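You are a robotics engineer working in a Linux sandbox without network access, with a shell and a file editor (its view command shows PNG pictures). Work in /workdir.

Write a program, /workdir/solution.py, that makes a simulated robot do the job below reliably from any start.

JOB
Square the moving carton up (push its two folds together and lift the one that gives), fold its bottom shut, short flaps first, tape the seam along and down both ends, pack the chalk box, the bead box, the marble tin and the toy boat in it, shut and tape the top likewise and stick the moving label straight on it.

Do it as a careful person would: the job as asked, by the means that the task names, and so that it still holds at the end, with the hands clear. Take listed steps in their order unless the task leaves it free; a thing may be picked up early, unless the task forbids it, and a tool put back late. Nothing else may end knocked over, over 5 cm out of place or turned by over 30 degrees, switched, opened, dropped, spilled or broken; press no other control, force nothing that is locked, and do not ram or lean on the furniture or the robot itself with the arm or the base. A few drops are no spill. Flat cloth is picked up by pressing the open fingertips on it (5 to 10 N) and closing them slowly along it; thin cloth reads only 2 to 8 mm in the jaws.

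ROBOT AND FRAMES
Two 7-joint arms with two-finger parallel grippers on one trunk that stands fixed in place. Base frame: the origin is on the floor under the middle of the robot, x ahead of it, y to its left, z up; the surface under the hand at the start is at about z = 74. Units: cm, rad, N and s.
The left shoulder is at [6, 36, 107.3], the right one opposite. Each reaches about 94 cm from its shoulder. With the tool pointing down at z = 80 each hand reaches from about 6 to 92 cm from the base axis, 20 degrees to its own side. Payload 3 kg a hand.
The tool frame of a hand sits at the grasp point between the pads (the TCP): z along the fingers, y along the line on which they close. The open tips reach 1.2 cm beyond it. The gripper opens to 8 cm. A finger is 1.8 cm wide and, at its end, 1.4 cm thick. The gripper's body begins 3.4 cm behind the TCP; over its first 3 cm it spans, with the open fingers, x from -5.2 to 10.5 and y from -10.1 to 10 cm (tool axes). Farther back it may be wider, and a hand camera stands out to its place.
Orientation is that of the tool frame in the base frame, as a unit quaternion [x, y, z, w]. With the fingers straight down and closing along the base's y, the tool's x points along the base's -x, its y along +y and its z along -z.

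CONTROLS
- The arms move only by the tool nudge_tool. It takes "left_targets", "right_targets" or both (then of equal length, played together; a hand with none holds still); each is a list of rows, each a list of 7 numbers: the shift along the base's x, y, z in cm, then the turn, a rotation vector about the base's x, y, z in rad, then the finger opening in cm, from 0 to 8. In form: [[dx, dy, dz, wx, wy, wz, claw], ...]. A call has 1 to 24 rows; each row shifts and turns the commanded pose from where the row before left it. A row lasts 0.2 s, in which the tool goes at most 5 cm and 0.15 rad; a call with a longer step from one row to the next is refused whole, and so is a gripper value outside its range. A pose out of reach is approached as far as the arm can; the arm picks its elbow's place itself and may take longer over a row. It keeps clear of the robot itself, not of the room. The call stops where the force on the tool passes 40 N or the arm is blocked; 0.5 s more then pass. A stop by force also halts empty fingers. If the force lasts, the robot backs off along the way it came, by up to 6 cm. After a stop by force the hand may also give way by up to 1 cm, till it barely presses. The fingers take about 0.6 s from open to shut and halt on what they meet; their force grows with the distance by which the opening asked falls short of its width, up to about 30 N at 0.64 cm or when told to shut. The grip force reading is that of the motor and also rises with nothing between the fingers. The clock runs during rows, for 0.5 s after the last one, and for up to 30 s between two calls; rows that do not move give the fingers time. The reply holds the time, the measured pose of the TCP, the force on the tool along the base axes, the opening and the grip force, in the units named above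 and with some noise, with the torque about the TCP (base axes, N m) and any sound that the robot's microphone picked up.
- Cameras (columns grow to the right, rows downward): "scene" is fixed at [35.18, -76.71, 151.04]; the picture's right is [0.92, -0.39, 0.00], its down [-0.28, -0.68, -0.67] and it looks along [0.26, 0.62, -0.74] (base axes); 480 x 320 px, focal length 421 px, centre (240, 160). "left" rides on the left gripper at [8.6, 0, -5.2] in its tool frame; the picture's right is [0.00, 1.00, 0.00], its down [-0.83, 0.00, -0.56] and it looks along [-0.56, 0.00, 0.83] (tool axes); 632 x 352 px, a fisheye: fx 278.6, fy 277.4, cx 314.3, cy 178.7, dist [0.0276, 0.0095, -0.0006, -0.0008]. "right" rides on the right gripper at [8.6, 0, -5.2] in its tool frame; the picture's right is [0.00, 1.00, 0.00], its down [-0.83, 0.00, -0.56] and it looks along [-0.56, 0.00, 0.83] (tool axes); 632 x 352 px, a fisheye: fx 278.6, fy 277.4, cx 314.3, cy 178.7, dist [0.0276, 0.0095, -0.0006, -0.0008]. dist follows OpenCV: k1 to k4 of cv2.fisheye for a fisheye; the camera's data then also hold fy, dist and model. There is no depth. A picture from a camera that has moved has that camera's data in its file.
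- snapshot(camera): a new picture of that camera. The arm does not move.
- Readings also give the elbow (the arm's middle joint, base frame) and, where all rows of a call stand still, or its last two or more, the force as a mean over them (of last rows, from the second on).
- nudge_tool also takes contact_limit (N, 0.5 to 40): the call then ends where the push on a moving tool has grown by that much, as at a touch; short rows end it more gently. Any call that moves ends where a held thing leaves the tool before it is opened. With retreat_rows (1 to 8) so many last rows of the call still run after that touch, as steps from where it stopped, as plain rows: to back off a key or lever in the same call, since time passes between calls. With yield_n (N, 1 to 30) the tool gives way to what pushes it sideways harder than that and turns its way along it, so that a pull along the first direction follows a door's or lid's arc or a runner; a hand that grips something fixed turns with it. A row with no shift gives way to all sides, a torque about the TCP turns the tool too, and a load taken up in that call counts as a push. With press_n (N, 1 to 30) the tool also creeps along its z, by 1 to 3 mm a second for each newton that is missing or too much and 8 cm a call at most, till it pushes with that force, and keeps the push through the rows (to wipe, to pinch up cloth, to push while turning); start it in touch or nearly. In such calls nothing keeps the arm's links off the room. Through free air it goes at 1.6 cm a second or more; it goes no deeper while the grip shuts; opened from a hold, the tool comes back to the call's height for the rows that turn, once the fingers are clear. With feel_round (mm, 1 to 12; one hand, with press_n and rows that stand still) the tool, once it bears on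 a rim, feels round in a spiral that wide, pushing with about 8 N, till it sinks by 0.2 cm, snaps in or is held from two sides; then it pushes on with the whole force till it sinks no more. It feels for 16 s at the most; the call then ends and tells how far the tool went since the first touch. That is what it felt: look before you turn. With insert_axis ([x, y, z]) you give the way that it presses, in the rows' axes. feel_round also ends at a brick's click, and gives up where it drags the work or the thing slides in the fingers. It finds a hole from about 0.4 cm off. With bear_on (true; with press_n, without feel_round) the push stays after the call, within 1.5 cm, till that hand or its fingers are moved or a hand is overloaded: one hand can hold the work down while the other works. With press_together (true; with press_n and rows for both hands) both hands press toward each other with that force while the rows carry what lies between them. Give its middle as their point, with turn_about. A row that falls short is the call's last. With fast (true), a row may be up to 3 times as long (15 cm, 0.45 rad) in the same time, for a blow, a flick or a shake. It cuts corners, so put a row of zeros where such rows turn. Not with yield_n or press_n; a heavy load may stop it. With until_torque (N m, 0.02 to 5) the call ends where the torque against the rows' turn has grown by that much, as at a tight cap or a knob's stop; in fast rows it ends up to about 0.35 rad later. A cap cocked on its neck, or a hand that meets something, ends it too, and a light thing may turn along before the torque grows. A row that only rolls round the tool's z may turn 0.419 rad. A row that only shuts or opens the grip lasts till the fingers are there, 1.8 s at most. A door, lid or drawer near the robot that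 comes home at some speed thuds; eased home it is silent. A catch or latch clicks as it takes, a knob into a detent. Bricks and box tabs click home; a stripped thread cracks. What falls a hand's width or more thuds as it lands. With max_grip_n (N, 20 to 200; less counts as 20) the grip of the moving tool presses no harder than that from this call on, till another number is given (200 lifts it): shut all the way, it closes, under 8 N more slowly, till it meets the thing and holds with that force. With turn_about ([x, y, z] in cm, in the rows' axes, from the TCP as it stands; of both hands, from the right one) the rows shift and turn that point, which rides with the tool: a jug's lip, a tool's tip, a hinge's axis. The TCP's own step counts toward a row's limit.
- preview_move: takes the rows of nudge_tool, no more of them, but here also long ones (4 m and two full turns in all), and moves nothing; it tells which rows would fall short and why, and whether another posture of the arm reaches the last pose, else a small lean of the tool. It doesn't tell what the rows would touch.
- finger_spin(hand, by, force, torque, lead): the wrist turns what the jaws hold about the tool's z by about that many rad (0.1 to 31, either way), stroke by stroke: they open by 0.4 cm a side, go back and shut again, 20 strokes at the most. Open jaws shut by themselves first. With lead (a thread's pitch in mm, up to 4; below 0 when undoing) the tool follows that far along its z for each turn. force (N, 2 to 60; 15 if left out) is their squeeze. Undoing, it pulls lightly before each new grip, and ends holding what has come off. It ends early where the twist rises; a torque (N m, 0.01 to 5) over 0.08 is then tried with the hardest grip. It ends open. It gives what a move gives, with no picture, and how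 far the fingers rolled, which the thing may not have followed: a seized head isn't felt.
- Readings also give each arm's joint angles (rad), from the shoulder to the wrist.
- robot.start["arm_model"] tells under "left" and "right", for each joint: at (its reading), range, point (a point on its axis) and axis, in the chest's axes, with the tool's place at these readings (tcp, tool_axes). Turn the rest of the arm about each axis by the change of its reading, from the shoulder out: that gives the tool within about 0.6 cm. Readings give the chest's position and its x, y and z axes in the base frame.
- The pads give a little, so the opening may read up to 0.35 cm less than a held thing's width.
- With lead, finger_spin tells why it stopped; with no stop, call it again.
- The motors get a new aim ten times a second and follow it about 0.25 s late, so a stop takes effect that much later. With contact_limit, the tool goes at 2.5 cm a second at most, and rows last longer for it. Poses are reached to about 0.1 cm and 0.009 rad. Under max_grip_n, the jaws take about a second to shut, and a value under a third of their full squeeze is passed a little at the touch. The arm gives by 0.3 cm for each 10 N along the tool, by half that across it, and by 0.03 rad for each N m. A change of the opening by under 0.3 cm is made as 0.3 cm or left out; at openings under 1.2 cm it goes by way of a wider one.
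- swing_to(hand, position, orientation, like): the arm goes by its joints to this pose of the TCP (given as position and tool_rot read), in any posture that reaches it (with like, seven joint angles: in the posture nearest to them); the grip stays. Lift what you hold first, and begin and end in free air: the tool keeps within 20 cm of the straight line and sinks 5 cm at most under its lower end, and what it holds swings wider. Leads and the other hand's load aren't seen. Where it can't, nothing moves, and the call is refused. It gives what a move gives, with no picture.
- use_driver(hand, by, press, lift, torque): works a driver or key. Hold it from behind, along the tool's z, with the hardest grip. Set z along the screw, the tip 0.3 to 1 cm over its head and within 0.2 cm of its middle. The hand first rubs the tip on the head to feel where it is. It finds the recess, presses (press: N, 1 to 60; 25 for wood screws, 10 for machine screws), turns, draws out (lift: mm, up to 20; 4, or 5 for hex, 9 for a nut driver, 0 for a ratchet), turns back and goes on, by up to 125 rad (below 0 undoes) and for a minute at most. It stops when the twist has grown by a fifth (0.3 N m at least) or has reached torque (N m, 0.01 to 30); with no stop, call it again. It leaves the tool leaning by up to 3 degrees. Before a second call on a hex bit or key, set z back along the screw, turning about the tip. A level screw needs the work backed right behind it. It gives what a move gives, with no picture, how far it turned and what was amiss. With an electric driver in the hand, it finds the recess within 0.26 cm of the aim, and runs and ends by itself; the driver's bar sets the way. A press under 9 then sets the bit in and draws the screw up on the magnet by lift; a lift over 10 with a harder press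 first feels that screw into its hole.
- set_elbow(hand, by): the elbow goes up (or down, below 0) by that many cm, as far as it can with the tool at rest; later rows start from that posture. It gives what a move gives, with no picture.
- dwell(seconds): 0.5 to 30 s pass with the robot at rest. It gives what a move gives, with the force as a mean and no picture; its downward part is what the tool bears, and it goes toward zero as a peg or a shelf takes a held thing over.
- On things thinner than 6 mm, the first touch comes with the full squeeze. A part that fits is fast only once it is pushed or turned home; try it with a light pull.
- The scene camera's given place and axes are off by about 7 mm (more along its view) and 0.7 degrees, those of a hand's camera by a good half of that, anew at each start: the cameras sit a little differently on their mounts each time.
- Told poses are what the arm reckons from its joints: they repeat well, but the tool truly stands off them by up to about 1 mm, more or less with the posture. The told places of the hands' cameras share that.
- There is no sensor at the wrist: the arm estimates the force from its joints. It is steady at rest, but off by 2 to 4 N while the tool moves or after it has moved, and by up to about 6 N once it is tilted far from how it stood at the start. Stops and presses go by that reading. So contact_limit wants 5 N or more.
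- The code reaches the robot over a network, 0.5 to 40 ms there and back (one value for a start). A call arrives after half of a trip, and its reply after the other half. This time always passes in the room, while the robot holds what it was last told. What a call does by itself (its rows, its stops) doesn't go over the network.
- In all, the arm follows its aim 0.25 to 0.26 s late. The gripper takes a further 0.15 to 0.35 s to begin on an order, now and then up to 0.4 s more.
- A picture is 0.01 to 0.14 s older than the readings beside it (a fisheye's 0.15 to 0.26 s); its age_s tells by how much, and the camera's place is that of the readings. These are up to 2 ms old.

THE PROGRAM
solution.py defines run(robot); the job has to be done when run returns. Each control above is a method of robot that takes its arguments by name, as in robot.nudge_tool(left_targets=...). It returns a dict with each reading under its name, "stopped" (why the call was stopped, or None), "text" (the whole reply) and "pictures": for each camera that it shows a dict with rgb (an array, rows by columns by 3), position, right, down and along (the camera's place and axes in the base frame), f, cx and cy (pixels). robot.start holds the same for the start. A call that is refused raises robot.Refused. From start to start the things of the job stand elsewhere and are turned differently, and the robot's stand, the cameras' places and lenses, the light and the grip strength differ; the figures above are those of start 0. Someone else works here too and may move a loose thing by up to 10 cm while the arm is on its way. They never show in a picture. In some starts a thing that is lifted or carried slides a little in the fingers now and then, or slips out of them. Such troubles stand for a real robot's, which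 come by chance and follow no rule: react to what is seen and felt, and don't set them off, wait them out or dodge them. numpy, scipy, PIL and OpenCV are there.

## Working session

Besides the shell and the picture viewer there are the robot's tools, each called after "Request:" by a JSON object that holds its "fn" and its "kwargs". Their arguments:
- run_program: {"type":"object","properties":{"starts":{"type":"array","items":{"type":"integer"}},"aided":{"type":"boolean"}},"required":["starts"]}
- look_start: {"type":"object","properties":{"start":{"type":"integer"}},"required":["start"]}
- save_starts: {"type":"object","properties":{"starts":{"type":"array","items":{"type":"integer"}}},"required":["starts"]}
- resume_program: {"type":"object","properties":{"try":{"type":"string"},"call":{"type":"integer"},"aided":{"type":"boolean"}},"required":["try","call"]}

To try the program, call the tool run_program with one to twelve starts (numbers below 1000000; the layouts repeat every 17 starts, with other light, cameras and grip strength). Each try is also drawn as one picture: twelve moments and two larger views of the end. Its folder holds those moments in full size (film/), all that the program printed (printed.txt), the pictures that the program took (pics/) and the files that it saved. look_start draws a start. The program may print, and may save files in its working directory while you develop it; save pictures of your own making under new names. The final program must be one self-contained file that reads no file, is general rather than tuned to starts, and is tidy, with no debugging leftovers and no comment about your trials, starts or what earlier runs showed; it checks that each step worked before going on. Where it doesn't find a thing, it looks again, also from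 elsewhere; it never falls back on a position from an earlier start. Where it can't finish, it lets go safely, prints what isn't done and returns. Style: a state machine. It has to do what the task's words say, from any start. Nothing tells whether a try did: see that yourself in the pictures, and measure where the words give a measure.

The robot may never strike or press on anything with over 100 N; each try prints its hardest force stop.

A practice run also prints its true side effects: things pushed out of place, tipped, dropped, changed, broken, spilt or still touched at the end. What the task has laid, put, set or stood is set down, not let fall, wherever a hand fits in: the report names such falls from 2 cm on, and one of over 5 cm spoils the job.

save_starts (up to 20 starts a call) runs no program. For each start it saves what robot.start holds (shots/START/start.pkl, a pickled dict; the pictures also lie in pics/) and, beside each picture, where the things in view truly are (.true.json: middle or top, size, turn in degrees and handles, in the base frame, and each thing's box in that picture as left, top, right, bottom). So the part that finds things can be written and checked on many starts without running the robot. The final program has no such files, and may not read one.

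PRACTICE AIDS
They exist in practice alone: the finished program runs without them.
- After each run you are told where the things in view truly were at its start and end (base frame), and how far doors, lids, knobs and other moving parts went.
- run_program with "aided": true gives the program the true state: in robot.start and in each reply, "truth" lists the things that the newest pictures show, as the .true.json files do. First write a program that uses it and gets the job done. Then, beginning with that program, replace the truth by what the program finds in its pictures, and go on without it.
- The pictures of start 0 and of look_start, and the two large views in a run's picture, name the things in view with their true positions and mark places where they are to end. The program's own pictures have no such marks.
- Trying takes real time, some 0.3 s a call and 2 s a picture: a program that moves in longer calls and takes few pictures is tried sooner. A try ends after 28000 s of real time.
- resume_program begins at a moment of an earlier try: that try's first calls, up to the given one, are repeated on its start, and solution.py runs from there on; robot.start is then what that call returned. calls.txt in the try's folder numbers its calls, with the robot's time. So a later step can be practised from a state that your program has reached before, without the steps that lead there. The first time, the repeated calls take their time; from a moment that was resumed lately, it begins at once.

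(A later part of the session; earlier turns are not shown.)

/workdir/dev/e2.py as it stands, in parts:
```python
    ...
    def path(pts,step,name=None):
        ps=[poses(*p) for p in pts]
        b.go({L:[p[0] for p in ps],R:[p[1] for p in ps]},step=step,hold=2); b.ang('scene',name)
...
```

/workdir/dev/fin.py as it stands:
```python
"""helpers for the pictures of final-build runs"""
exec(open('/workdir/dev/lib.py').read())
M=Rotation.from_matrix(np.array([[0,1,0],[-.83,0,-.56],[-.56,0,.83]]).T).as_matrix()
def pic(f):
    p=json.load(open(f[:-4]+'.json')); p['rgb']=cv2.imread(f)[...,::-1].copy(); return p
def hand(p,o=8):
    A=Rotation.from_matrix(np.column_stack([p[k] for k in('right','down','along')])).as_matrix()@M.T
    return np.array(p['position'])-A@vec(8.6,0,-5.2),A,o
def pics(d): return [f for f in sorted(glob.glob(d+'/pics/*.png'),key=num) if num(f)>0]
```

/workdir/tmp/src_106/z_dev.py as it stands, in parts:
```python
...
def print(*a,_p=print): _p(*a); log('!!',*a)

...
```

View /workdir/tmp/m1.png

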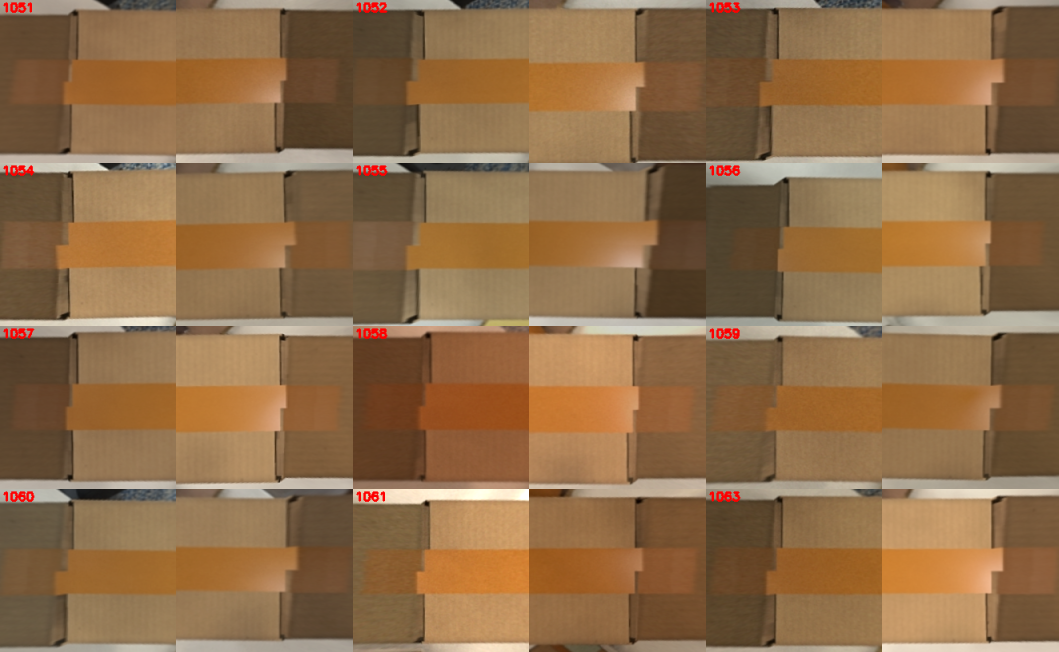

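View /workdir/tmp/m2.png

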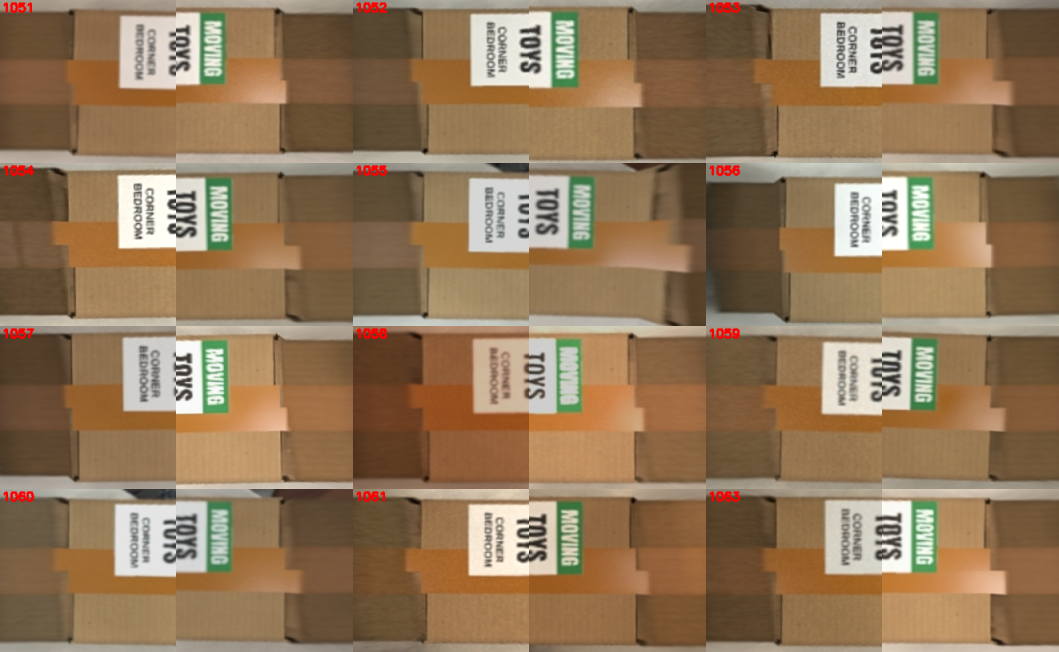

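View /workdir/tmp/m3.png

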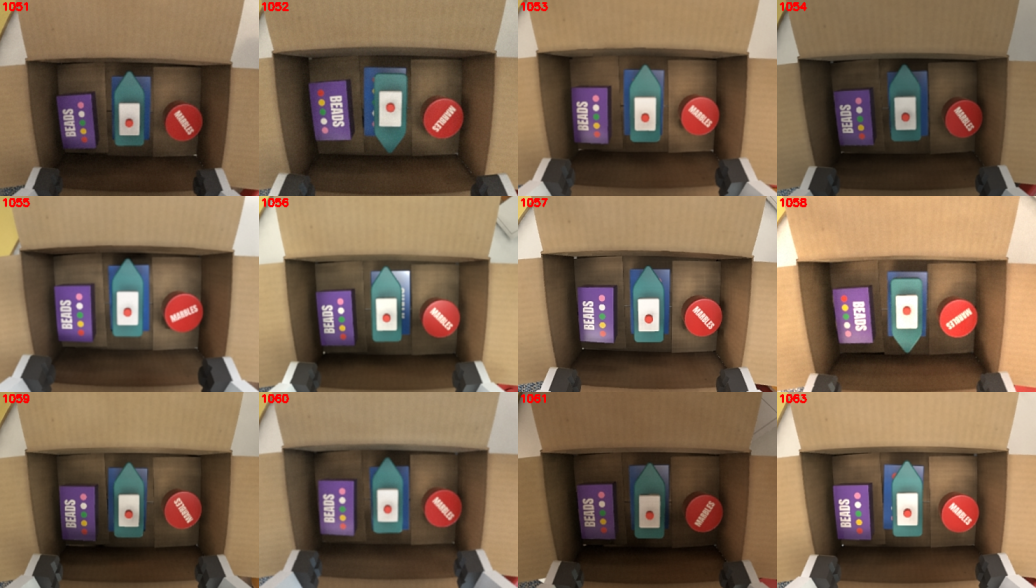

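```bash
cd /workdir; cat > tmp/z.py <<'E'
import glob,cv2,numpy as np,os,re
num=lambda f:int(os.path.basename(f).split('_')[0])
rows=[]
for s in (1055,1056):
    fs=sorted(glob.glob('runs/106_start%d/pics/*.png'%s),key=num)
    l=[f for f in fs if 'left' in f][-1]; r=[f for f in fs if 'right' in f][-1]
    ims=[]
    for f in (l,r):
        im=cv2.imread(f)[20:330,130:500].astype(np.float32)
        im=(np.clip(im/255*1.25,0,1)**0.8*255).astype(np.uint8)
        im=cv2.resize(im,None,fx=1.5,fy=1.5); cv2.putText(im,'%d %s'%(s,os.path.basename(f)),(4,18),0,.6,(0,0,255),2); ims.append(im)
    rows.append(np.concatenate(ims,1))
cv2.imwrite('tmp/m.png',np.concatenate(rows,0))
E
python3 tmp/z.py; cat tmp/w.py; awk 'NR>=270 && NR<=400' runs/106_start1060/calls.txt | awk '{printf "%s:%s ", $1, substr($NF,1,5)}'; echo; head -3 runs/106_start1060/calls.txt
```

```text
exec(open('/workdir/dev/fin.py').read())
d=glob.glob('runs/%s*'%sys.argv[1])[0]
fs=[f for f in pics(d) if 'left' in f and int(sys.argv[2])<=num(f)<=int(sys.argv[3])]
ims=[]
for f in fs[:12]:
    im=cv2.imread(f.replace('.json','.png'))[...,::-1].copy(); cv2.putText(im,os.path.basename(f),(2,20),0,.8,(255,0,0),2); ims.append(im)
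show(ims,3,.8)
270:nudge 271:previ 272:nudge 273:swing 274:nudge 275:previ 276:nudge 277:nudge 278:snaps 279:snaps 280:nudge 281:nudge 282:previ 283:previ 284:nudge 285:snaps 286:snaps 287:previ 288:previ 289:nudge 290:nudge 291:snaps 292:snaps 293:nudge 294:nudge 295:previ 296:previ 297:nudge 298:snaps 299:snaps 300:previ 301:previ 302:nudge 303:snaps 304:previ 305:nudge 306:snaps 307:previ 308:nudge 309:nudge 310:nudge 311:nudge 312:previ 313:nudge 314:snaps 315:previ 316:previ 317:nudge 318:snaps 319:previ 320:nudge 321:snaps 322:swing 323:swing 324:nudge 325:previ 326:nudge 327:nudge 328:nudge 329:nudge 330:snaps 331:nudge 332:nudge 333:previ 334:nudge 335:snaps 336:snaps 337:nudge 338:snaps 339:nudge 340:nudge 341:nudge 342:nudge 343:previ 344:nudge 345:snaps 346:previ 347:previ 348:nudge 349:snaps 350:previ 351:nudge 352:snaps 353:previ 354:nudge 355:nudge 356:nudge 357:nudge 358:snaps 359:nudge 360:nudge 361:previ 362:nudge 363:snaps 364:snaps 365:nudge 366:snaps 367:nudge 368:nudge 369:nudge 370:nudge 371:previ 372:nudge 373:snaps 374:previ 375:previ 376:nudge 377:snaps 378:previ 379:nudge 380:snaps 381:previ 382:nudge 383:nudge 384:nudge 385:nudge 386:snaps 387:nudge 388:nudge 389:previ 390:nudge 391:snaps 392:snaps 393:nudge 394:snaps 395:nudge 396:nudge 397:nudge 398:nudge 399:previ 400:nudge 
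1 1.2 s nudge_tool
2 3.9 s swing_to
3 6.1 s swing_to
```

View /workdir/tmp/m.png

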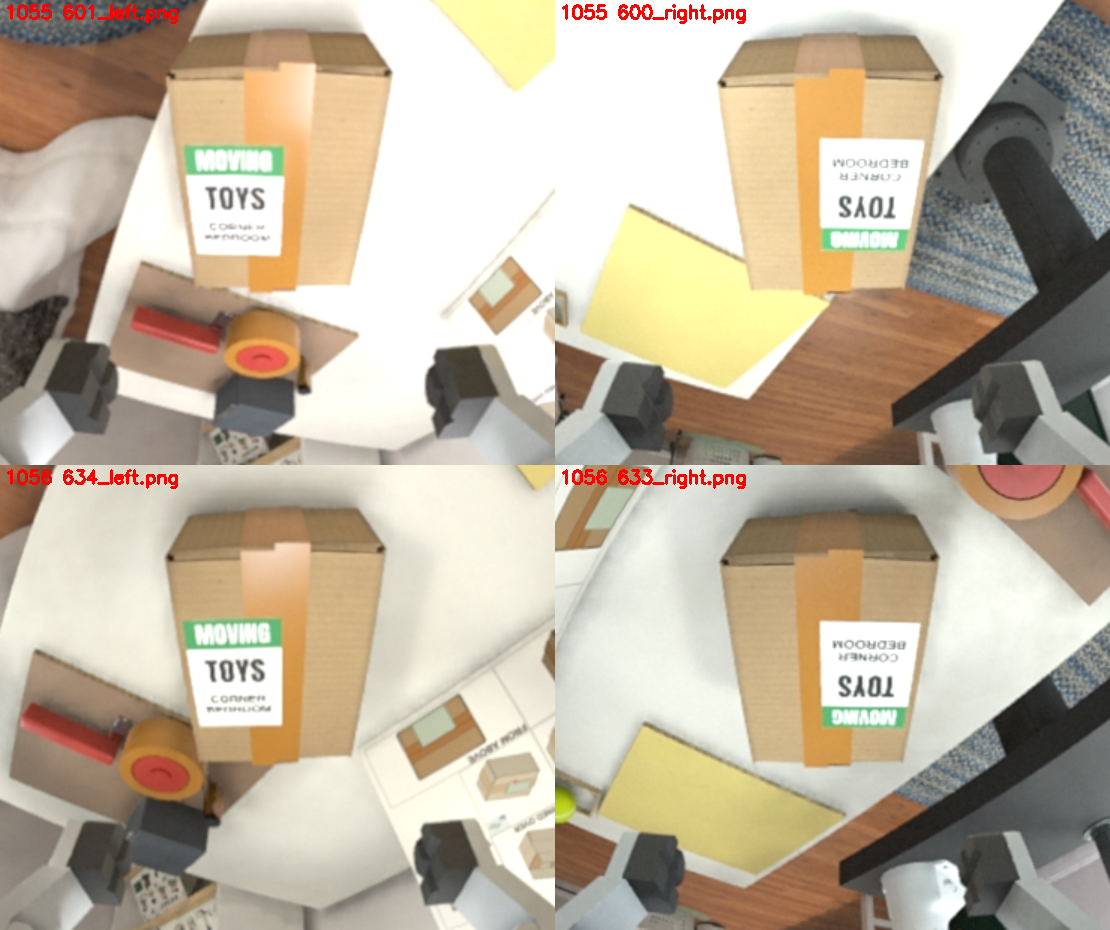

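```bash
cd /workdir; python3 - <<'E'
import glob,os,cv2,numpy as np
num=lambda f:int(os.path.basename(f).split('_')[0])
d='runs/106_start1060'
fs=[f for f in sorted(glob.glob(d+'/pics/*.png'),key=num) if num(f)>0]
calls=[l.split() for l in open(d+'/calls.txt')]
sn=[int(c[0]) for c in calls if c[-1]=='snapshot']
print(len(fs),len(sn))
ims=[]
for n,f in zip(sn,fs):
    if n in (303,306,314,318,321,330):
        im=cv2.imread(f); cv2.putText(im,'%d %s'%(n,os.path.basename(f)),(4,20),0,.7,(0,0,255),2); ims.append(cv2.resize(im,None,fx=.7,fy=.7))
cv2.imwrite('tmp/m.png',np.concatenate([np.concatenate(ims[i:i+3],1) for i in (0,3)],0))
E
```

```text
106 106
```

View /workdir/tmp/m.png

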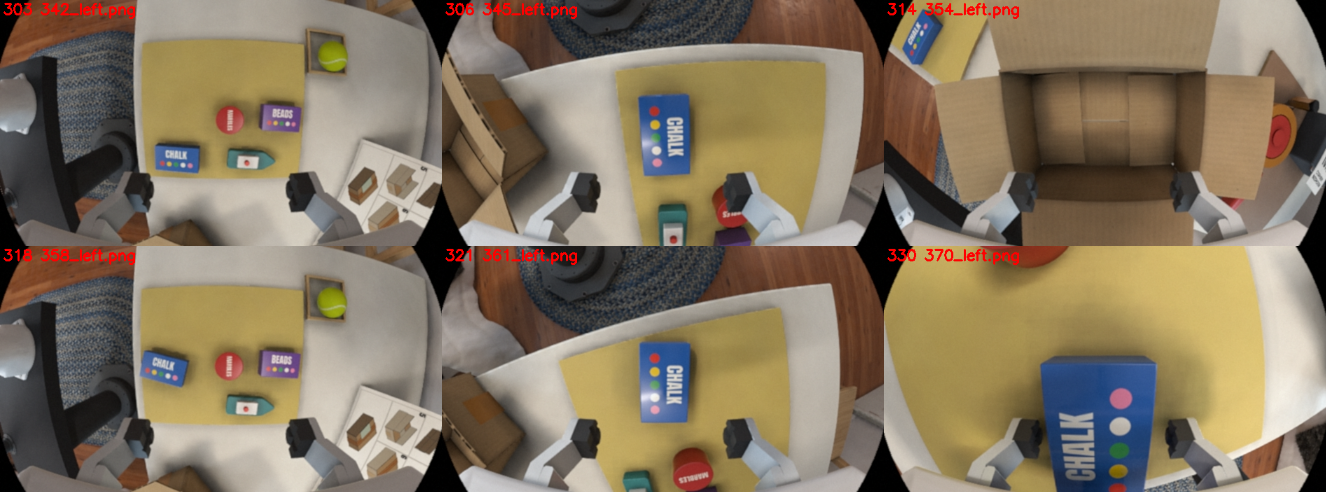

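Request:
{"fn": "run_program", "kwargs": {"starts": [1096,1064,1065,1066,1067,234567,345678,456789,612345,700001,823456,911111]}}

```text
start 1096: the program ran to its end; ended at 704 s after 555 calls; force stops 0; side effects: none; picture: runs/107_start1096/film.png
truly, at the start (base frame, cm): moving carton middle [71.0, -7.5, 74.2], turned -90.0 degrees; chalk box middle [83.8, 19.6, 76.4], turned 84.0 degrees; moving carton inside top [66.5, -7.5, 81.8], turned -90.0 degrees; bead box middle [76.2, 41.1, 76.8], turned 84.0 degrees; marble tin middle [76.1, 30.9, 76.8], turned -3.0 degrees; toy boat middle [84.9, 35.2, 77.0], turned 83.0 degrees; moving label middle [79.0, -59.8, 82.6], turned -90.0 degrees; moving carton back bottom flap middle [62.1, -22.5, 75.1], turned to 0.0 degrees (shut 90.0, open 0.0); moving carton right bottom flap middle [62.5, -26.0, 74.4], turned to -0.0 degrees (shut 90.0, open 0.0); small yellow play board middle [74.6, 29.6, 74.5], turned -3.0 degrees; moving carton back wall middle [71.0, -22.5, 75.1], turned to 178.0 degrees (shut 90.0, open 0.0); moving carton front bottom flap middle [62.1, -7.5, 74.2], turned to 0.0 degrees (shut 90.0, open 0.0); moving carton right wall middle [71.0, -26.0, 74.4], turned to 2.0 degrees (shut 90.0, open 0.0); moving carton left bottom flap middle [62.5, -4.0, 74.8], turned to 0.0 degrees (shut 90.0, open 0.0); moving carton left wall middle [71.0, -4.0, 74.8], turned to 2.0 degrees (shut 90.0, open 0.0); moving carton back top flap middle [79.9, -22.5, 75.1], turned to 0.0 degrees (shut 90.0, open 0.0)
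truly, at the end (base frame, cm): moving carton middle [68.2, -4.5, 79.2], turned -60.0 degrees; moving label middle [59.1, -10.7, 84.5], turned 30.0 degrees; moving carton left top flap middle [58.2, -2.2, 83.9], turned to 89.8 degrees (shut 90.0, open 0.0); moving carton right top flap middle [65.3, -15.1, 83.9], turned to 89.8 degrees (shut 90.0, open 0.0); moving carton front top flap middle [64.9, -6.4, 84.3], turned to 90.2 degrees (shut 90.0, open 0.0); moving carton back top flap middle [58.6, -10.8, 84.3], turned to 90.1 degrees (shut 90.0, open 0.0); moving carton left wall middle [56.1, 1.0, 79.2], turned to 87.4 degrees (shut 90.0, open 0.0); moving carton right wall middle [67.4, -18.3, 79.2], turned to 87.4 degrees (shut 90.0, open 0.0); moving carton back wall middle [55.3, -12.8, 79.2], turned to 92.6 degrees (shut 90.0, open 0.0); red tape gun middle [71.4, -43.4, 78.0], turned 0.0 degrees
truly, parts that move: moving carton back bottom flap turns from 90 (shut) to 0 (open) degrees: 0 at the start, -26.7 to 90.3 on the way, 90 at the end; moving carton right bottom flap turns from 90 (shut) to 0 (open) degrees: -0 at the start, -1.4 to 97.4 on the way, 89.7 at the end; moving carton back wall turns from 90 (shut) to 0 (open) degrees: 178 at the start, 76.4 to 178 on the way, 92.6 at the end; moving carton front bottom flap turns from 90 (shut) to 0 (open) degrees: 0 at the start, -29.4 to 90.3 on the way, 90 at the end; moving carton right wall turns from 90 (shut) to 0 (open) degrees: 2 at the start, 2 to 103.6 on the way, 87.4 at the end; moving carton left bottom flap turns from 90 (shut) to 0 (open) degrees: 0 at the start, 0 to 96.2 on the way, 89.7 at the end; moving carton left wall turns from 90 (shut) to 0 (open) degrees: 2 at the start, 2 to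 103.6 on the way, 87.4 at the end; moving carton back top flap turns from 90 (shut) to 0 (open) degrees: 0 at the start, -125.7 to 90.3 on the way, 90.1 at the end

start 1064: the program ran to its end; ended at 798 s after 628 calls; force stops 0; side effects: none; picture: runs/107_start1064/film.png
truly, at the start (base frame, cm): moving carton middle [66.1, 11.4, 74.2], turned -84.0 degrees; chalk box middle [54.6, 59.0, 76.4], turned -103.0 degrees; moving carton inside top [61.6, 10.9, 81.8], turned -84.0 degrees; bead box middle [59.3, 36.8, 76.8], turned -103.0 degrees; marble tin middle [60.8, 46.9, 76.8], turned 170.0 degrees; toy boat middle [51.5, 43.7, 77.0], turned -104.0 degrees; moving label middle [72.8, -40.4, 82.6], turned -86.0 degrees; moving carton back bottom flap middle [58.8, -4.5, 75.1], turned to 0.0 degrees (shut 90.0, open 0.0); moving carton front bottom flap middle [57.2, 10.4, 74.2], turned to 0.0 degrees (shut 90.0, open 0.0); moving carton back wall middle [67.7, -3.6, 75.1], turned to 178.0 degrees (shut 90.0, open 0.0); moving carton left bottom flap middle [57.3, 14.0, 74.8], turned to 0.0 degrees (shut 90.0, open 0.0); red tape gun middle [64.5, -24.6, 78.0], turned 4.0 degrees; small yellow play board middle [62.4, 47.9, 74.5], turned 170.0 degrees; moving carton left wall middle [65.7, 14.8, 74.8], turned to 2.0 degrees (shut 90.0, open 0.0); moving carton back top flap middle [76.5, -2.6, 75.1], turned to 0.0 degrees (shut 90.0, open 0.0); moving carton front top flap middle [74.9, 12.3, 74.2], turned to 0.0 degrees (shut 90.0, open 0.0)
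truly, at the end (base frame, cm): moving carton middle [63.7, 4.0, 79.2], turned -51.0 degrees; moving label middle [55.4, -3.3, 84.5], turned 39.0 degrees; moving carton left top flap middle [53.4, 4.8, 83.9], turned to 89.7 degrees (shut 90.0, open 0.0); moving carton right top flap middle [62.5, -6.9, 83.9], turned to 89.7 degrees (shut 90.0, open 0.0); moving carton front top flap middle [60.7, 1.6, 84.3], turned to 90.1 degrees (shut 90.0, open 0.0); moving carton back top flap middle [55.2, -3.7, 84.3], turned to 90.0 degrees (shut 90.0, open 0.0); moving carton left wall middle [50.9, 7.6, 79.2], turned to 87.5 degrees (shut 90.0, open 0.0); moving carton right wall middle [65.0, -9.7, 79.2], turned to 87.5 degrees (shut 90.0, open 0.0); moving carton back wall middle [52.2, -6.2, 79.2], turned to 92.5 degrees (shut 90.0, open 0.0); red tape gun middle [64.1, -24.6, 78.0], turned 5.0 degrees; small brown play board middle [65.3, -33.1, 74.5], turned -86.0 degrees; label feeder middle [75.4, -40.2, 78.8], turned -86.0 degrees
truly, parts that move: moving carton back bottom flap turns from 90 (shut) to 0 (open) degrees: 0 at the start, -27.9 to 90.2 on the way, 90 at the end; moving carton front bottom flap turns from 90 (shut) to 0 (open) degrees: 0 at the start, -27.3 to 90.2 on the way, 90 at the end; moving carton back wall turns from 90 (shut) to 0 (open) degrees: 178 at the start, 75.4 to 178 on the way, 92.5 at the end; moving carton left bottom flap turns from 90 (shut) to 0 (open) degrees: 0 at the start, -1.5 to 96.2 on the way, 89.7 at the end; moving carton left wall turns from 90 (shut) to 0 (open) degrees: 2 at the start, 2 to 104.6 on the way, 87.5 at the end; moving carton back top flap turns from 90 (shut) to 0 (open) degrees: 0 at the start, -126.7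 to 90.2 on the way, 90 at the end; moving carton front top flap turns from 90 (shut) to 0 (open) degrees: 0 at the start, -123.8 to 90.2 on the way, 90.1 at the end; moving carton left top flap turns from 90 (shut) to 0 (open) degrees: 0 at the start, -123.2 to 100.9 on the way, 89.7 at the end
In take_toy: the chalk box is no longer where it was
In pack_toy: what was held has slipped out

start 1065: the program ran to its end; ended at 727 s after 561 calls; force stops 0; side effects: none; picture: runs/107_start1065/film.png
truly, at the start (base frame, cm): moving carton middle [61.1, -1.1, 74.2], turned -90.0 degrees; chalk box middle [52.5, 17.3, 76.4], turned -3.0 degrees; moving carton inside top [56.6, -1.1, 81.8], turned -90.0 degrees; bead box middle [73.5, 26.0, 76.8], turned -3.0 degrees; marble tin middle [63.3, 25.6, 76.8], turned -90.0 degrees; toy boat middle [68.1, 17.0, 77.0], turned -4.0 degrees; moving label middle [68.7, -52.0, 82.6], turned -93.0 degrees; red tape gun middle [62.3, -35.4, 78.0], turned -3.0 degrees; small yellow play board middle [62.0, 27.0, 74.5], turned -90.0 degrees; moving carton back wall middle [61.0, -16.1, 75.1], turned to 178.0 degrees (shut 90.0, open 0.0); moving carton back top flap middle [69.9, -16.2, 75.1], turned to 0.0 degrees (shut 90.0, open 0.0); moving carton right bottom flap middle [52.5, -19.6, 74.4], turned to -0.0 degrees (shut 90.0, open 0.0); moving carton back bottom flap middle [52.1, -16.1, 75.1], turned to 0.0 degrees (shut 90.0, open 0.0); small brown play board middle [62.1, -43.9, 74.5], turned -93.0 degrees; moving carton left wall middle [61.1, 2.4, 74.8], turned to 2.0 degrees (shut 90.0, open 0.0); moving carton left top flap middle [69.6, 2.3, 74.8], turned to 0.0 degrees (shut 90.0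, open 0.0)
truly, at the end (base frame, cm): moving carton middle [64.4, -6.8, 79.2], turned -61.0 degrees; moving label middle [54.9, -12.7, 84.5], turned 29.0 degrees; moving carton left top flap middle [54.4, -4.4, 83.9], turned to 89.7 degrees (shut 90.0, open 0.0); moving carton right top flap middle [61.4, -17.3, 83.9], turned to 89.7 degrees (shut 90.0, open 0.0); moving carton front top flap middle [61.1, -8.7, 84.3], turned to 89.9 degrees (shut 90.0, open 0.0); moving carton back top flap middle [54.7, -13.0, 84.3], turned to 89.9 degrees (shut 90.0, open 0.0); moving carton left wall middle [52.4, -1.1, 79.2], turned to 87.5 degrees (shut 90.0, open 0.0); moving carton right wall middle [63.4, -20.6, 79.2], turned to 87.5 degrees (shut 90.0, open 0.0); moving carton back wall middle [51.4, -14.9, 79.2], turned to 92.5 degrees (shut 90.0, open 0.0); red tape gun middle [62.0, -35.6, 78.0], turned -3.0 degrees; small brown play board middle [62.1, -43.9, 74.5], turned -92.0 degrees; label feeder middle [71.4, -52.1, 78.8], turned -93.0 degrees
truly, parts that move: moving carton back wall turns from 90 (shut) to 0 (open) degrees: 178 at the start, 77.8 to 178 on the way, 92.5 at the end; moving carton back top flap turns from 90 (shut) to 0 (open) degrees: 0 at the start, -126.3 to 90 on the way, 89.9 at the end; moving carton right bottom flap turns from 90 (shut) to 0 (open) degrees: -0 at the start, -0.7 to 95 on the way, 89.7 at the end; moving carton back bottom flap turns from 90 (shut) to 0 (open) degrees: 0 at the start, -26.7 to 90.2 on the way, 90 at the end; moving carton left wall turns from 90 (shut) to 0 (open) degrees: 2 at the start, 2 to 102.2 on the way, 87.5 at the end; moving carton left top flap turns from 90 (shut) to 0 (open) degrees: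 0 at the start, -122.4 to 99.3 on the way, 89.7 at the end; moving carton front top flap turns from 90 (shut) to 0 (open) degrees: 0 at the start, -123 to 90 on the way, 89.9 at the end; moving carton front bottom flap turns from 90 (shut) to 0 (open) degrees: 0 at the start, -28.7 to 90.2 on the way, 90 at the end

start 1066: the program ran to its end; ended at 817 s after 653 calls; force stops 0; side effects: none; picture: runs/107_start1066/film.png
truly, at the start (base frame, cm): moving carton middle [56.5, 1.2, 74.2], turned -95.0 degrees; chalk box middle [52.5, 22.3, 76.4], turned -3.0 degrees; moving carton inside top [52.0, 1.6, 81.8], turned -95.0 degrees; bead box middle [73.5, 31.0, 76.8], turned -3.0 degrees; marble tin middle [63.3, 30.6, 76.8], turned -90.0 degrees; toy boat middle [68.1, 22.0, 77.0], turned -4.0 degrees; moving label middle [69.9, -49.1, 82.6], turned -88.0 degrees; moving carton back wall middle [55.1, -13.7, 75.1], turned to 178.0 degrees (shut 90.0, open 0.0); moving carton back bottom flap middle [46.3, -12.9, 75.1], turned to 0.0 degrees (shut 90.0, open 0.0); small yellow play board middle [62.0, 32.0, 74.5], turned -90.0 degrees; moving carton back top flap middle [64.0, -14.5, 75.1], turned to 0.0 degrees (shut 90.0, open 0.0); moving carton left bottom flap middle [48.3, 5.5, 74.8], turned to 0.0 degrees (shut 90.0, open 0.0); red tape gun middle [62.3, -33.0, 78.0], turned 2.0 degrees; moving carton left wall middle [56.8, 4.7, 74.8], turned to 2.0 degrees (shut 90.0, open 0.0); moving carton front bottom flap middle [47.6, 2.0, 74.2], turned to 0.0 degrees (shut 90.0, open 0.0); moving carton front top flap middle [65.3, 0.4, 74.2], turned to 0.0 degrees (shut 90.0, open 0.0)
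truly, at the end (base frame, cm): moving carton middle [64.6, -4.5, 79.2], turned -56.0 degrees; moving label middle [55.8, -11.1, 84.5], turned 34.0 degrees; moving carton left top flap middle [54.5, -2.9, 83.9], turned to 89.9 degrees (shut 90.0, open 0.0); moving carton right top flap middle [62.4, -15.3, 83.9], turned to 89.9 degrees (shut 90.0, open 0.0); moving carton back top flap middle [55.4, -11.5, 84.3], turned to 90.1 degrees (shut 90.0, open 0.0); moving carton front top flap middle [61.5, -6.7, 84.3], turned to 90.2 degrees (shut 90.0, open 0.0); moving carton left wall middle [52.2, 0.2, 79.2], turned to 87.4 degrees (shut 90.0, open 0.0); moving carton right wall middle [64.7, -18.4, 79.2], turned to 87.4 degrees (shut 90.0, open 0.0); moving carton back wall middle [52.3, -13.7, 79.2], turned to 92.6 degrees (shut 90.0, open 0.0); red tape gun middle [61.9, -33.2, 78.0], turned 1.0 degrees; small brown play board middle [62.7, -41.5, 74.5], turned -88.0 degrees; label feeder middle [72.6, -49.0, 78.8], turned -88.0 degrees; moving carton leaflet middle [93.3, 0.6, 87.3], turned -94.0 degrees
truly, parts that move: moving carton back wall turns from 90 (shut) to 0 (open) degrees: 178 at the start, 75.1 to 178 on the way, 92.6 at the end; moving carton back bottom flap turns from 90 (shut) to 0 (open) degrees: 0 at the start, -26.6 to 90.3 on the way, 90 at the end; moving carton back top flap turns from 90 (shut) to 0 (open) degrees: 0 at the start, -126.8 to 90.3 on the way, 90.1 at the end; moving carton left bottom flap turns from 90 (shut) to 0 (open) degrees: 0 at the start, -1.5 to 96.5 on the way, 89.7 at the end; moving carton left wall turns from 90 (shut) to 0 (open) degrees: 2 at the start, 2 to 104.9 on the way, 87.4 at the end; moving carton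 front bottom flap turns from 90 (shut) to 0 (open) degrees: 0 at the start, -29.2 to 90.3 on the way, 90 at the end; moving carton front top flap turns from 90 (shut) to 0 (open) degrees: 0 at the start, -123.3 to 90.3 on the way, 90.2 at the end; moving carton left top flap turns from 90 (shut) to 0 (open) degrees: 0 at the start, -122.4 to 91.3 on the way, 89.9 at the end
In take_toy: what was held has slipped out
In take_toy: what was held has slipped out
In take_toy: the marble tin is no longer where it was
In take_toy: what was held has slipped out

start 1067: the program ran to its end; ended at 758 s after 573 calls; force stops 0; side effects: none; picture: runs/107_start1067/film.png
truly, at the start (base frame, cm): chalk box middle [50.0, 27.3, 76.4], turned -3.0 degrees; moving carton inside top [58.3, 6.6, 81.8], turned -114.0 degrees; bead box middle [71.0, 35.9, 76.8], turned -3.0 degrees; marble tin middle [60.8, 35.6, 76.8], turned -90.0 degrees; toy boat middle [65.6, 26.9, 77.0], turned -4.0 degrees; moving label middle [72.4, -49.0, 82.6], turned -82.0 degrees; moving carton back wall middle [56.2, -9.0, 75.1], turned to 178.0 degrees (shut 90.0, open 0.0); moving carton back bottom flap middle [48.1, -5.3, 75.1], turned to 0.0 degrees (shut 90.0, open 0.0); moving carton back top flap middle [64.3, -12.6, 75.1], turned to 0.0 degrees (shut 90.0, open 0.0); red tape gun middle [63.1, -33.8, 78.0], turned 8.0 degrees; moving carton front bottom flap middle [54.2, 8.4, 74.2], turned to 0.0 degrees (shut 90.0, open 0.0); moving carton front top flap middle [70.4, 1.1, 74.2], turned to 0.0 degrees (shut 90.0, open 0.0); moving carton left wall middle [63.8, 7.9, 74.8], turned to 2.0 degrees (shut 90.0, open 0.0); moving carton left bottom flap middle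 [56.0, 11.4, 74.8], turned to 0.0 degrees (shut 90.0, open 0.0); small yellow play board middle [59.5, 37.0, 74.5], turned -90.0 degrees; moving carton left top flap middle [71.5, 4.5, 74.8], turned to 0.0 degrees (shut 90.0, open 0.0)
truly, at the end (base frame, cm): moving carton middle [64.4, 0.3, 79.2], turned -55.0 degrees; moving label middle [55.7, -6.4, 84.5], turned 35.0 degrees; moving carton left top flap middle [54.2, 1.9, 83.9], turned to 89.9 degrees (shut 90.0, open 0.0); moving carton right top flap middle [62.4, -10.4, 83.9], turned to 89.9 degrees (shut 90.0, open 0.0); moving carton front top flap middle [61.3, -1.8, 84.3], turned to 90.2 degrees (shut 90.0, open 0.0); moving carton back top flap middle [55.3, -6.7, 84.3], turned to 90.1 degrees (shut 90.0, open 0.0); moving carton left wall middle [51.9, 4.9, 79.2], turned to 87.5 degrees (shut 90.0, open 0.0); moving carton right wall middle [64.7, -13.5, 79.2], turned to 87.5 degrees (shut 90.0, open 0.0); moving carton back wall middle [52.2, -8.9, 79.2], turned to 92.5 degrees (shut 90.0, open 0.0); red tape gun middle [62.7, -33.9, 78.0], turned 8.0 degrees; small brown play board middle [64.4, -42.2, 74.5], turned -82.0 degrees
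truly, parts that move: moving carton back wall turns from 90 (shut) to 0 (open) degrees: 178 at the start, 78.9 to 178 on the way, 92.5 at the end; moving carton back bottom flap turns from 90 (shut) to 0 (open) degrees: 0 at the start, -27.9 to 90.3 on the way, 90 at the end; moving carton back top flap turns from 90 (shut) to 0 (open) degrees: 0 at the start, -127.1 to 90.3 on the way, 90.1 at the end; moving carton front bottom flap turns from 90 (shut) to 0 (open) degrees: 0 at the start, -27.6 to 90.3 on the way, 90 at the end; moving carton front top flap turns from 90 (shut) to 0 (open) degrees: 0 at the start, -123.3 to 90.3 on the way, 90.2 at the end; moving carton left wall turns from 90 (shut) to 0 (open) degrees: 2 at the start, 2 to 101.2 on the way, 87.5 at the end; moving carton left bottom flap turns from 90 (shut) to 0 (open) degrees: 0 at the start, -1.4 to 96.1 on the way, 89.7 at the end; moving carton left top flap turns from 90 (shut) to 0 (open) degrees: 0 at the start, -123.3 to 92.5 on the way, 89.9 at the end

start 234567: the program ran to its end; ended at 827 s after 632 calls; force stops 1, the hardest at 40 N; side effects: none; picture: runs/107_start234567/film.png
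truly, at the start (base frame, cm): moving carton middle [67.8, -7.0, 74.2], turned -84.0 degrees; chalk box middle [78.0, 14.8, 76.4], turned 77.0 degrees; moving carton inside top [63.4, -7.5, 81.8], turned -84.0 degrees; bead box middle [72.9, 36.9, 76.8], turned 77.0 degrees; marble tin middle [71.6, 26.8, 76.8], turned -10.0 degrees; toy boat middle [80.9, 30.1, 77.0], turned 76.0 degrees; moving label middle [80.7, -57.9, 82.6], turned -90.0 degrees; moving carton back bottom flap middle [60.5, -22.9, 75.1], turned to 0.0 degrees (shut 90.0, open 0.0); moving carton back wall middle [69.4, -22.0, 75.1], turned to 178.0 degrees (shut 90.0, open 0.0); moving carton front bottom flap middle [59.0, -8.0, 74.2], turned to 0.0 degrees (shut 90.0, open 0.0); moving carton left bottom flap middle [59.0, -4.4, 74.8], turned to 0.0 degrees (shut 90.0, open 0.0); red tape gun middle [73.6, -41.6, 78.0], turned 0.0 degrees; moving carton back top flap middle [78.2, -21.0, 75.1], turned to 0.0 degrees (shut 90.0, open 0.0); moving carton left wall middle [67.5, -3.6, 74.8], turned to 2.0 degrees (shut 90.0, open 0.0); small yellow play board middle [70.0, 25.8, 74.5], turned -10.0 degrees; moving carton front top flap middle [76.7, -6.1, 74.2], turned to 0.0 degrees (shut 90.0, open 0.0)
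truly, at the end (base frame, cm): moving carton middle [71.1, -8.1, 79.2], turned -63.0 degrees; moving label middle [61.4, -13.8, 84.5], turned 26.0 degrees; moving carton right top flap middle [67.5, -18.5, 83.9], turned to 89.7 degrees (shut 90.0, open 0.0); moving carton left top flap middle [61.2, -5.2, 83.9], turned to 89.7 degrees (shut 90.0, open 0.0); moving carton back top flap middle [61.1, -13.9, 84.3], turned to 89.7 degrees (shut 90.0, open 0.0); moving carton front top flap middle [67.7, -9.9, 84.3], turned to 89.9 degrees (shut 90.0, open 0.0); moving carton right wall middle [69.4, -21.9, 79.2], turned to 87.4 degrees (shut 90.0, open 0.0); moving carton left wall middle [59.3, -1.9, 79.2], turned to 87.4 degrees (shut 90.0, open 0.0); moving carton back wall middle [57.6, -15.6, 79.2], turned to 92.6 degrees (shut 90.0, open 0.0); red tape gun middle [73.2, -41.4, 78.0], turned 0.0 degrees; small brown play board middle [73.8, -50.1, 74.5], turned -90.0 degrees; small yellow play board middle [70.1, 26.0, 74.5], turned -9.0 degrees
truly, parts that move: moving carton back bottom flap turns from 90 (shut) to 0 (open) degrees: 0 at the start, -27.8 to 90.1 on the way, 90 at the end; moving carton back wall turns from 90 (shut) to 0 (open) degrees: 178 at the start, 77.7 to 178 on the way, 92.6 at the end; moving carton front bottom flap turns from 90 (shut) to 0 (open) degrees: 0 at the start, -28.4 to 90 on the way, 90 at the end; moving carton left bottom flap turns from 90 (shut) to 0 (open) degrees: 0 at the start, -1.4 to 97.6 on the way, 89.7 at the end; moving carton back top flap turns from 90 (shut) to 0 (open) degrees: 0 at the start, -125.8 to 90 on the way, 89.7 at the end; moving carton left wall turns from 90 (shut) to 0 (open) degrees: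 2 at the start, 2 to 102.3 on the way, 87.4 at the end; moving carton front top flap turns from 90 (shut) to 0 (open) degrees: 0 at the start, -122.6 to 90.1 on the way, 89.9 at the end; moving carton left top flap turns from 90 (shut) to 0 (open) degrees: 0 at the start, -123.6 to 99.7 on the way, 89.7 at the end
No tape is seen on the carton's left end

start 345678: the program ran to its end; ended at 775 s after 595 calls; force stops 0; side effects: none; picture: runs/107_start345678/film.png
truly, at the start (base frame, cm): moving carton middle [61.4, -2.2, 74.2], turned -95.0 degrees; chalk box middle [51.7, 17.0, 76.4], turned -4.0 degrees; moving carton inside top [56.9, -1.8, 81.8], turned -95.0 degrees; bead box middle [72.8, 25.5, 76.8], turned -4.0 degrees; marble tin middle [62.6, 25.2, 76.8], turned -91.0 degrees; toy boat middle [67.3, 16.6, 77.0], turned -5.0 degrees; moving label middle [68.9, -52.4, 82.6], turned -91.0 degrees; moving carton back bottom flap middle [51.1, -16.3, 75.1], turned to 0.0 degrees (shut 90.0, open 0.0); small yellow play board middle [61.4, 26.6, 74.5], turned -91.0 degrees; moving carton right bottom flap middle [51.2, -19.8, 74.4], turned to -0.0 degrees (shut 90.0, open 0.0); moving carton back wall middle [60.0, -17.1, 75.1], turned to 178.0 degrees (shut 90.0, open 0.0); moving carton right wall middle [59.6, -20.7, 74.4], turned to 2.0 degrees (shut 90.0, open 0.0); red tape gun middle [62.2, -35.9, 78.0], turned -1.0 degrees; moving carton back top flap middle [68.8, -18.0, 75.1], turned to 0.0 degrees (shut 90.0, open 0.0); moving carton front bottom flap middle [52.5, -1.4, 74.2], turned to 0.0 degrees (shut 90.0, open 0.0); small brown play board middle [62.1, -44.4, 74.5], turned -91.0 degrees
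truly, at the end (base frame, cm): moving carton middle [64.6, -7.9, 79.2], turned -61.0 degrees; moving label middle [55.1, -13.5, 84.5], turned 29.0 degrees; moving carton left top flap middle [54.6, -5.4, 83.9], turned to 89.9 degrees (shut 90.0, open 0.0); moving carton right top flap middle [61.5, -18.4, 83.9], turned to 89.9 degrees (shut 90.0, open 0.0); moving carton back top flap middle [54.9, -14.1, 84.3], turned to 90.1 degrees (shut 90.0, open 0.0); moving carton front top flap middle [61.3, -9.8, 84.3], turned to 90.2 degrees (shut 90.0, open 0.0); moving carton left wall middle [52.6, -2.2, 79.2], turned to 87.5 degrees (shut 90.0, open 0.0); moving carton right wall middle [63.5, -21.7, 79.2], turned to 87.5 degrees (shut 90.0, open 0.0); moving carton back wall middle [51.5, -15.9, 79.2], turned to 92.5 degrees (shut 90.0, open 0.0); red tape gun middle [61.8, -36.0, 78.0], turned -1.0 degrees; small brown play board middle [62.2, -44.4, 74.5], turned -91.0 degrees; moving carton leaflet middle [97.1, -12.1, 87.3], turned -85.0 degrees; label feeder middle [71.6, -52.4, 78.8], turned -91.0 degrees
truly, parts that move: moving carton back bottom flap turns from 90 (shut) to 0 (open) degrees: 0 at the start, -27.7 to 90.1 on the way, 90 at the end; moving carton right bottom flap turns from 90 (shut) to 0 (open) degrees: -0 at the start, -1.4 to 95.9 on the way, 89.7 at the end; moving carton back wall turns from 90 (shut) to 0 (open) degrees: 178 at the start, 84.6 to 178 on the way, 92.5 at the end; moving carton right wall turns from 90 (shut) to 0 (open) degrees: 2 at the start, 2 to 95.4 on the way, 87.5 at the end; moving carton back top flap turns from 90 (shut) to 0 (open) degrees: 0 at the start, -125.2 to 90.3 on the way, 90.1 at the end; moving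 carton front bottom flap turns from 90 (shut) to 0 (open) degrees: 0 at the start, -28.2 to 90.1 on the way, 90 at the end; moving carton left bottom flap turns from 90 (shut) to 0 (open) degrees: 0 at the start, -1.2 to 97.7 on the way, 89.7 at the end; moving carton left wall turns from 90 (shut) to 0 (open) degrees: 2 at the start, 2 to 95.4 on the way, 87.5 at the end

start 456789: the program ran to its end; ended at 706 s after 545 calls; force stops 0; side effects: none; picture: runs/107_start456789/film.png
truly, at the start (base frame, cm): moving carton middle [56.5, 13.8, 74.2], turned -81.0 degrees; chalk box middle [52.4, 35.2, 76.4], turned -3.0 degrees; moving carton inside top [52.1, 13.2, 81.8], turned -81.0 degrees; bead box middle [73.3, 44.0, 76.8], turned -3.0 degrees; marble tin middle [63.1, 43.6, 76.8], turned -90.0 degrees; toy boat middle [68.0, 35.0, 77.0], turned -4.0 degrees; moving label middle [69.0, -36.6, 82.6], turned -90.0 degrees; red tape gun middle [61.8, -20.3, 78.0], turned 0.0 degrees; moving carton back wall middle [58.9, -1.0, 75.1], turned to 178.0 degrees (shut 90.0, open 0.0); moving carton back bottom flap middle [50.1, -2.3, 75.1], turned to 0.0 degrees (shut 90.0, open 0.0); moving carton back top flap middle [67.6, 0.4, 75.1], turned to 0.0 degrees (shut 90.0, open 0.0); small brown play board middle [62.0, -28.8, 74.5], turned -90.0 degrees; small yellow play board middle [61.8, 44.9, 74.5], turned -90.0 degrees; label feeder middle [71.6, -36.6, 78.8], turned -90.0 degrees; moving carton front bottom flap middle [47.8, 12.5, 74.2], turned to 0.0 degrees (shut 90.0, open 0.0); moving carton left wall middle [56.0, 17.3, 74.8], turned to 2.0 degrees (shut 90.0, open 0.0)
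truly, at the end (base frame, cm): moving carton middle [63.5, 8.9, 79.2], turned -48.0 degrees; moving label middle [55.5, 1.2, 84.5], turned 42.0 degrees; moving carton right top flap middle [62.7, -2.1, 83.9], turned to 89.8 degrees (shut 90.0, open 0.0); moving carton left top flap middle [53.1, 9.1, 83.9], turned to 89.8 degrees (shut 90.0, open 0.0); moving carton back top flap middle [55.3, 0.7, 84.3], turned to 90.1 degrees (shut 90.0, open 0.0); moving carton front top flap middle [60.6, 6.3, 84.3], turned to 90.2 degrees (shut 90.0, open 0.0); moving carton right wall middle [65.4, -4.8, 79.2], turned to 87.6 degrees (shut 90.0, open 0.0); moving carton left wall middle [50.5, 11.9, 79.2], turned to 87.6 degrees (shut 90.0, open 0.0); moving carton back wall middle [52.4, -1.8, 79.2], turned to 92.4 degrees (shut 90.0, open 0.0); red tape gun middle [61.5, -20.4, 78.0], turned 0.0 degrees; small brown play board middle [62.0, -28.8, 74.5], turned -90.0 degrees; label feeder middle [71.6, -36.6, 78.8], turned -90.0 degrees
truly, parts that move: moving carton back wall turns from 90 (shut) to 0 (open) degrees: 178 at the start, 77.8 to 178 on the way, 92.4 at the end; moving carton back bottom flap turns from 90 (shut) to 0 (open) degrees: 0 at the start, -28.2 to 90.3 on the way, 90 at the end; moving carton back top flap turns from 90 (shut) to 0 (open) degrees: 0 at the start, -125.3 to 90.3 on the way, 90.1 at the end; moving carton front bottom flap turns from 90 (shut) to 0 (open) degrees: 0 at the start, -27.8 to 90.3 on the way, 90 at the end; moving carton left wall turns from 90 (shut) to 0 (open) degrees: 2 at the start, 2 to 102.2 on the way, 87.6 at the end; moving carton left bottom flap turns from 90 (shut) to 0 (open) degrees: 0 at the start, 0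 to 95.9 on the way, 89.7 at the end; moving carton front top flap turns from 90 (shut) to 0 (open) degrees: 0 at the start, -124.5 to 90.3 on the way, 90.2 at the end; moving carton left top flap turns from 90 (shut) to 0 (open) degrees: 0 at the start, -123.6 to 92.5 on the way, 89.8 at the end

start 612345: the program ran to its end; ended at 750 s after 590 calls; force stops 0; side effects: none; picture: runs/107_start612345/film.png
truly, at the start (base frame, cm): moving carton middle [53.4, -5.2, 74.2], turned -92.0 degrees; chalk box middle [66.5, 39.9, 76.4], turned 172.0 degrees; moving carton inside top [48.9, -5.1, 81.8], turned -92.0 degrees; bead box middle [44.7, 33.2, 76.8], turned 172.0 degrees; marble tin middle [54.9, 32.6, 76.8], turned 85.0 degrees; toy boat middle [51.0, 41.6, 77.0], turned 171.0 degrees; moving label middle [63.4, -58.9, 82.6], turned -91.0 degrees; moving carton back wall middle [52.9, -20.2, 75.1], turned to 178.0 degrees (shut 90.0, open 0.0); moving carton back top flap middle [61.8, -20.5, 75.1], turned to 0.0 degrees (shut 90.0, open 0.0); small yellow play board middle [56.1, 31.1, 74.5], turned 85.0 degrees; moving carton right wall middle [52.8, -23.7, 74.4], turned to 2.0 degrees (shut 90.0, open 0.0); moving carton back bottom flap middle [44.0, -20.0, 75.1], turned to 0.0 degrees (shut 90.0, open 0.0); moving carton front top flap middle [62.2, -5.5, 74.2], turned to 0.0 degrees (shut 90.0, open 0.0); moving carton left wall middle [53.5, -1.7, 74.8], turned to 2.0 degrees (shut 90.0, open 0.0); moving carton left top flap middle [62.0, -2.0, 74.8], turned to 0.0 degrees (shut 90.0, open 0.0); moving carton right bottom flap middle [44.3, -23.5, 74.4], turned to -0.0 degrees (shut 90.0, open 0.0)
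truly, at the end (base frame, cm): moving carton middle [64.8, -5.4, 79.2], turned -58.0 degrees; moving label middle [55.5, -11.7, 84.5], turned 32.0 degrees; moving carton left top flap middle [54.7, -3.4, 83.9], turned to 89.9 degrees (shut 90.0, open 0.0); moving carton right top flap middle [62.2, -16.0, 83.9], turned to 89.9 degrees (shut 90.0, open 0.0); moving carton front top flap middle [61.5, -7.4, 84.3], turned to 90.2 degrees (shut 90.0, open 0.0); moving carton back top flap middle [55.3, -12.0, 84.3], turned to 90.1 degrees (shut 90.0, open 0.0); moving carton left wall middle [52.5, -0.2, 79.2], turned to 87.5 degrees (shut 90.0, open 0.0); moving carton right wall middle [64.3, -19.2, 79.2], turned to 87.5 degrees (shut 90.0, open 0.0); moving carton back wall middle [52.1, -14.0, 79.2], turned to 92.5 degrees (shut 90.0, open 0.0); red tape gun middle [56.6, -42.4, 78.0], turned 0.0 degrees; moving carton leaflet middle [97.2, -5.1, 87.3], turned -78.0 degrees
truly, parts that move: moving carton back wall turns from 90 (shut) to 0 (open) degrees: 178 at the start, 75.4 to 178 on the way, 92.5 at the end; moving carton back top flap turns from 90 (shut) to 0 (open) degrees: 0 at the start, -125.9 to 90.3 on the way, 90.1 at the end; moving carton right wall turns from 90 (shut) to 0 (open) degrees: 2 at the start, 2 to 104.6 on the way, 87.5 at the end; moving carton back bottom flap turns from 90 (shut) to 0 (open) degrees: 0 at the start, -27.5 to 90.3 on the way, 90 at the end; moving carton front top flap turns from 90 (shut) to 0 (open) degrees: 0 at the start, -122.5 to 90.3 on the way, 90.2 at the end; moving carton left wall turns from 90 (shut) to 0 (open) degrees: 2 at the start, 2 to 104.6 on the way, 87.5 at the end; moving carton left top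 flap turns from 90 (shut) to 0 (open) degrees: 0 at the start, -123.1 to 93.4 on the way, 89.9 at the end; moving carton right bottom flap turns from 90 (shut) to 0 (open) degrees: -0 at the start, -1.4 to 96.2 on the way, 89.7 at the end

start 700001: the program ran to its end; ended at 722 s after 552 calls; force stops 0; side effects: none; picture: runs/107_start700001/film.png
truly, at the start (base frame, cm): moving carton middle [51.9, -3.7, 74.2], turned -13.0 degrees; chalk box middle [47.4, 18.8, 76.4], turned -3.0 degrees; moving carton inside top [50.9, -8.1, 81.8], turned -13.0 degrees; bead box middle [68.4, 27.4, 76.8], turned -3.0 degrees; marble tin middle [58.2, 27.1, 76.8], turned -90.0 degrees; toy boat middle [63.0, 18.4, 77.0], turned -4.0 degrees; moving label middle [67.0, -53.0, 82.6], turned -89.0 degrees; red tape gun middle [59.7, -36.7, 78.0], turned 1.0 degrees; moving carton back bottom flap middle [64.5, -15.8, 75.1], turned to 0.0 degrees (shut 90.0, open 0.0); moving carton right bottom flap middle [68.0, -16.2, 74.4], turned to -0.0 degrees (shut 90.0, open 0.0); small brown play board middle [59.9, -45.3, 74.5], turned -89.0 degrees; moving carton front bottom flap middle [49.9, -12.4, 74.2], turned to 0.0 degrees (shut 90.0, open 0.0); small yellow play board middle [56.9, 28.5, 74.5], turned -90.0 degrees; moving carton back wall middle [66.5, -7.1, 75.1], turned to 178.0 degrees (shut 90.0, open 0.0); moving carton left bottom flap middle [46.6, -11.2, 74.8], turned to 0.0 degrees (shut 90.0, open 0.0); moving carton left top flap middle [50.4, 5.3, 74.8], turned to 0.0 degrees (shut 90.0, open 0.0)
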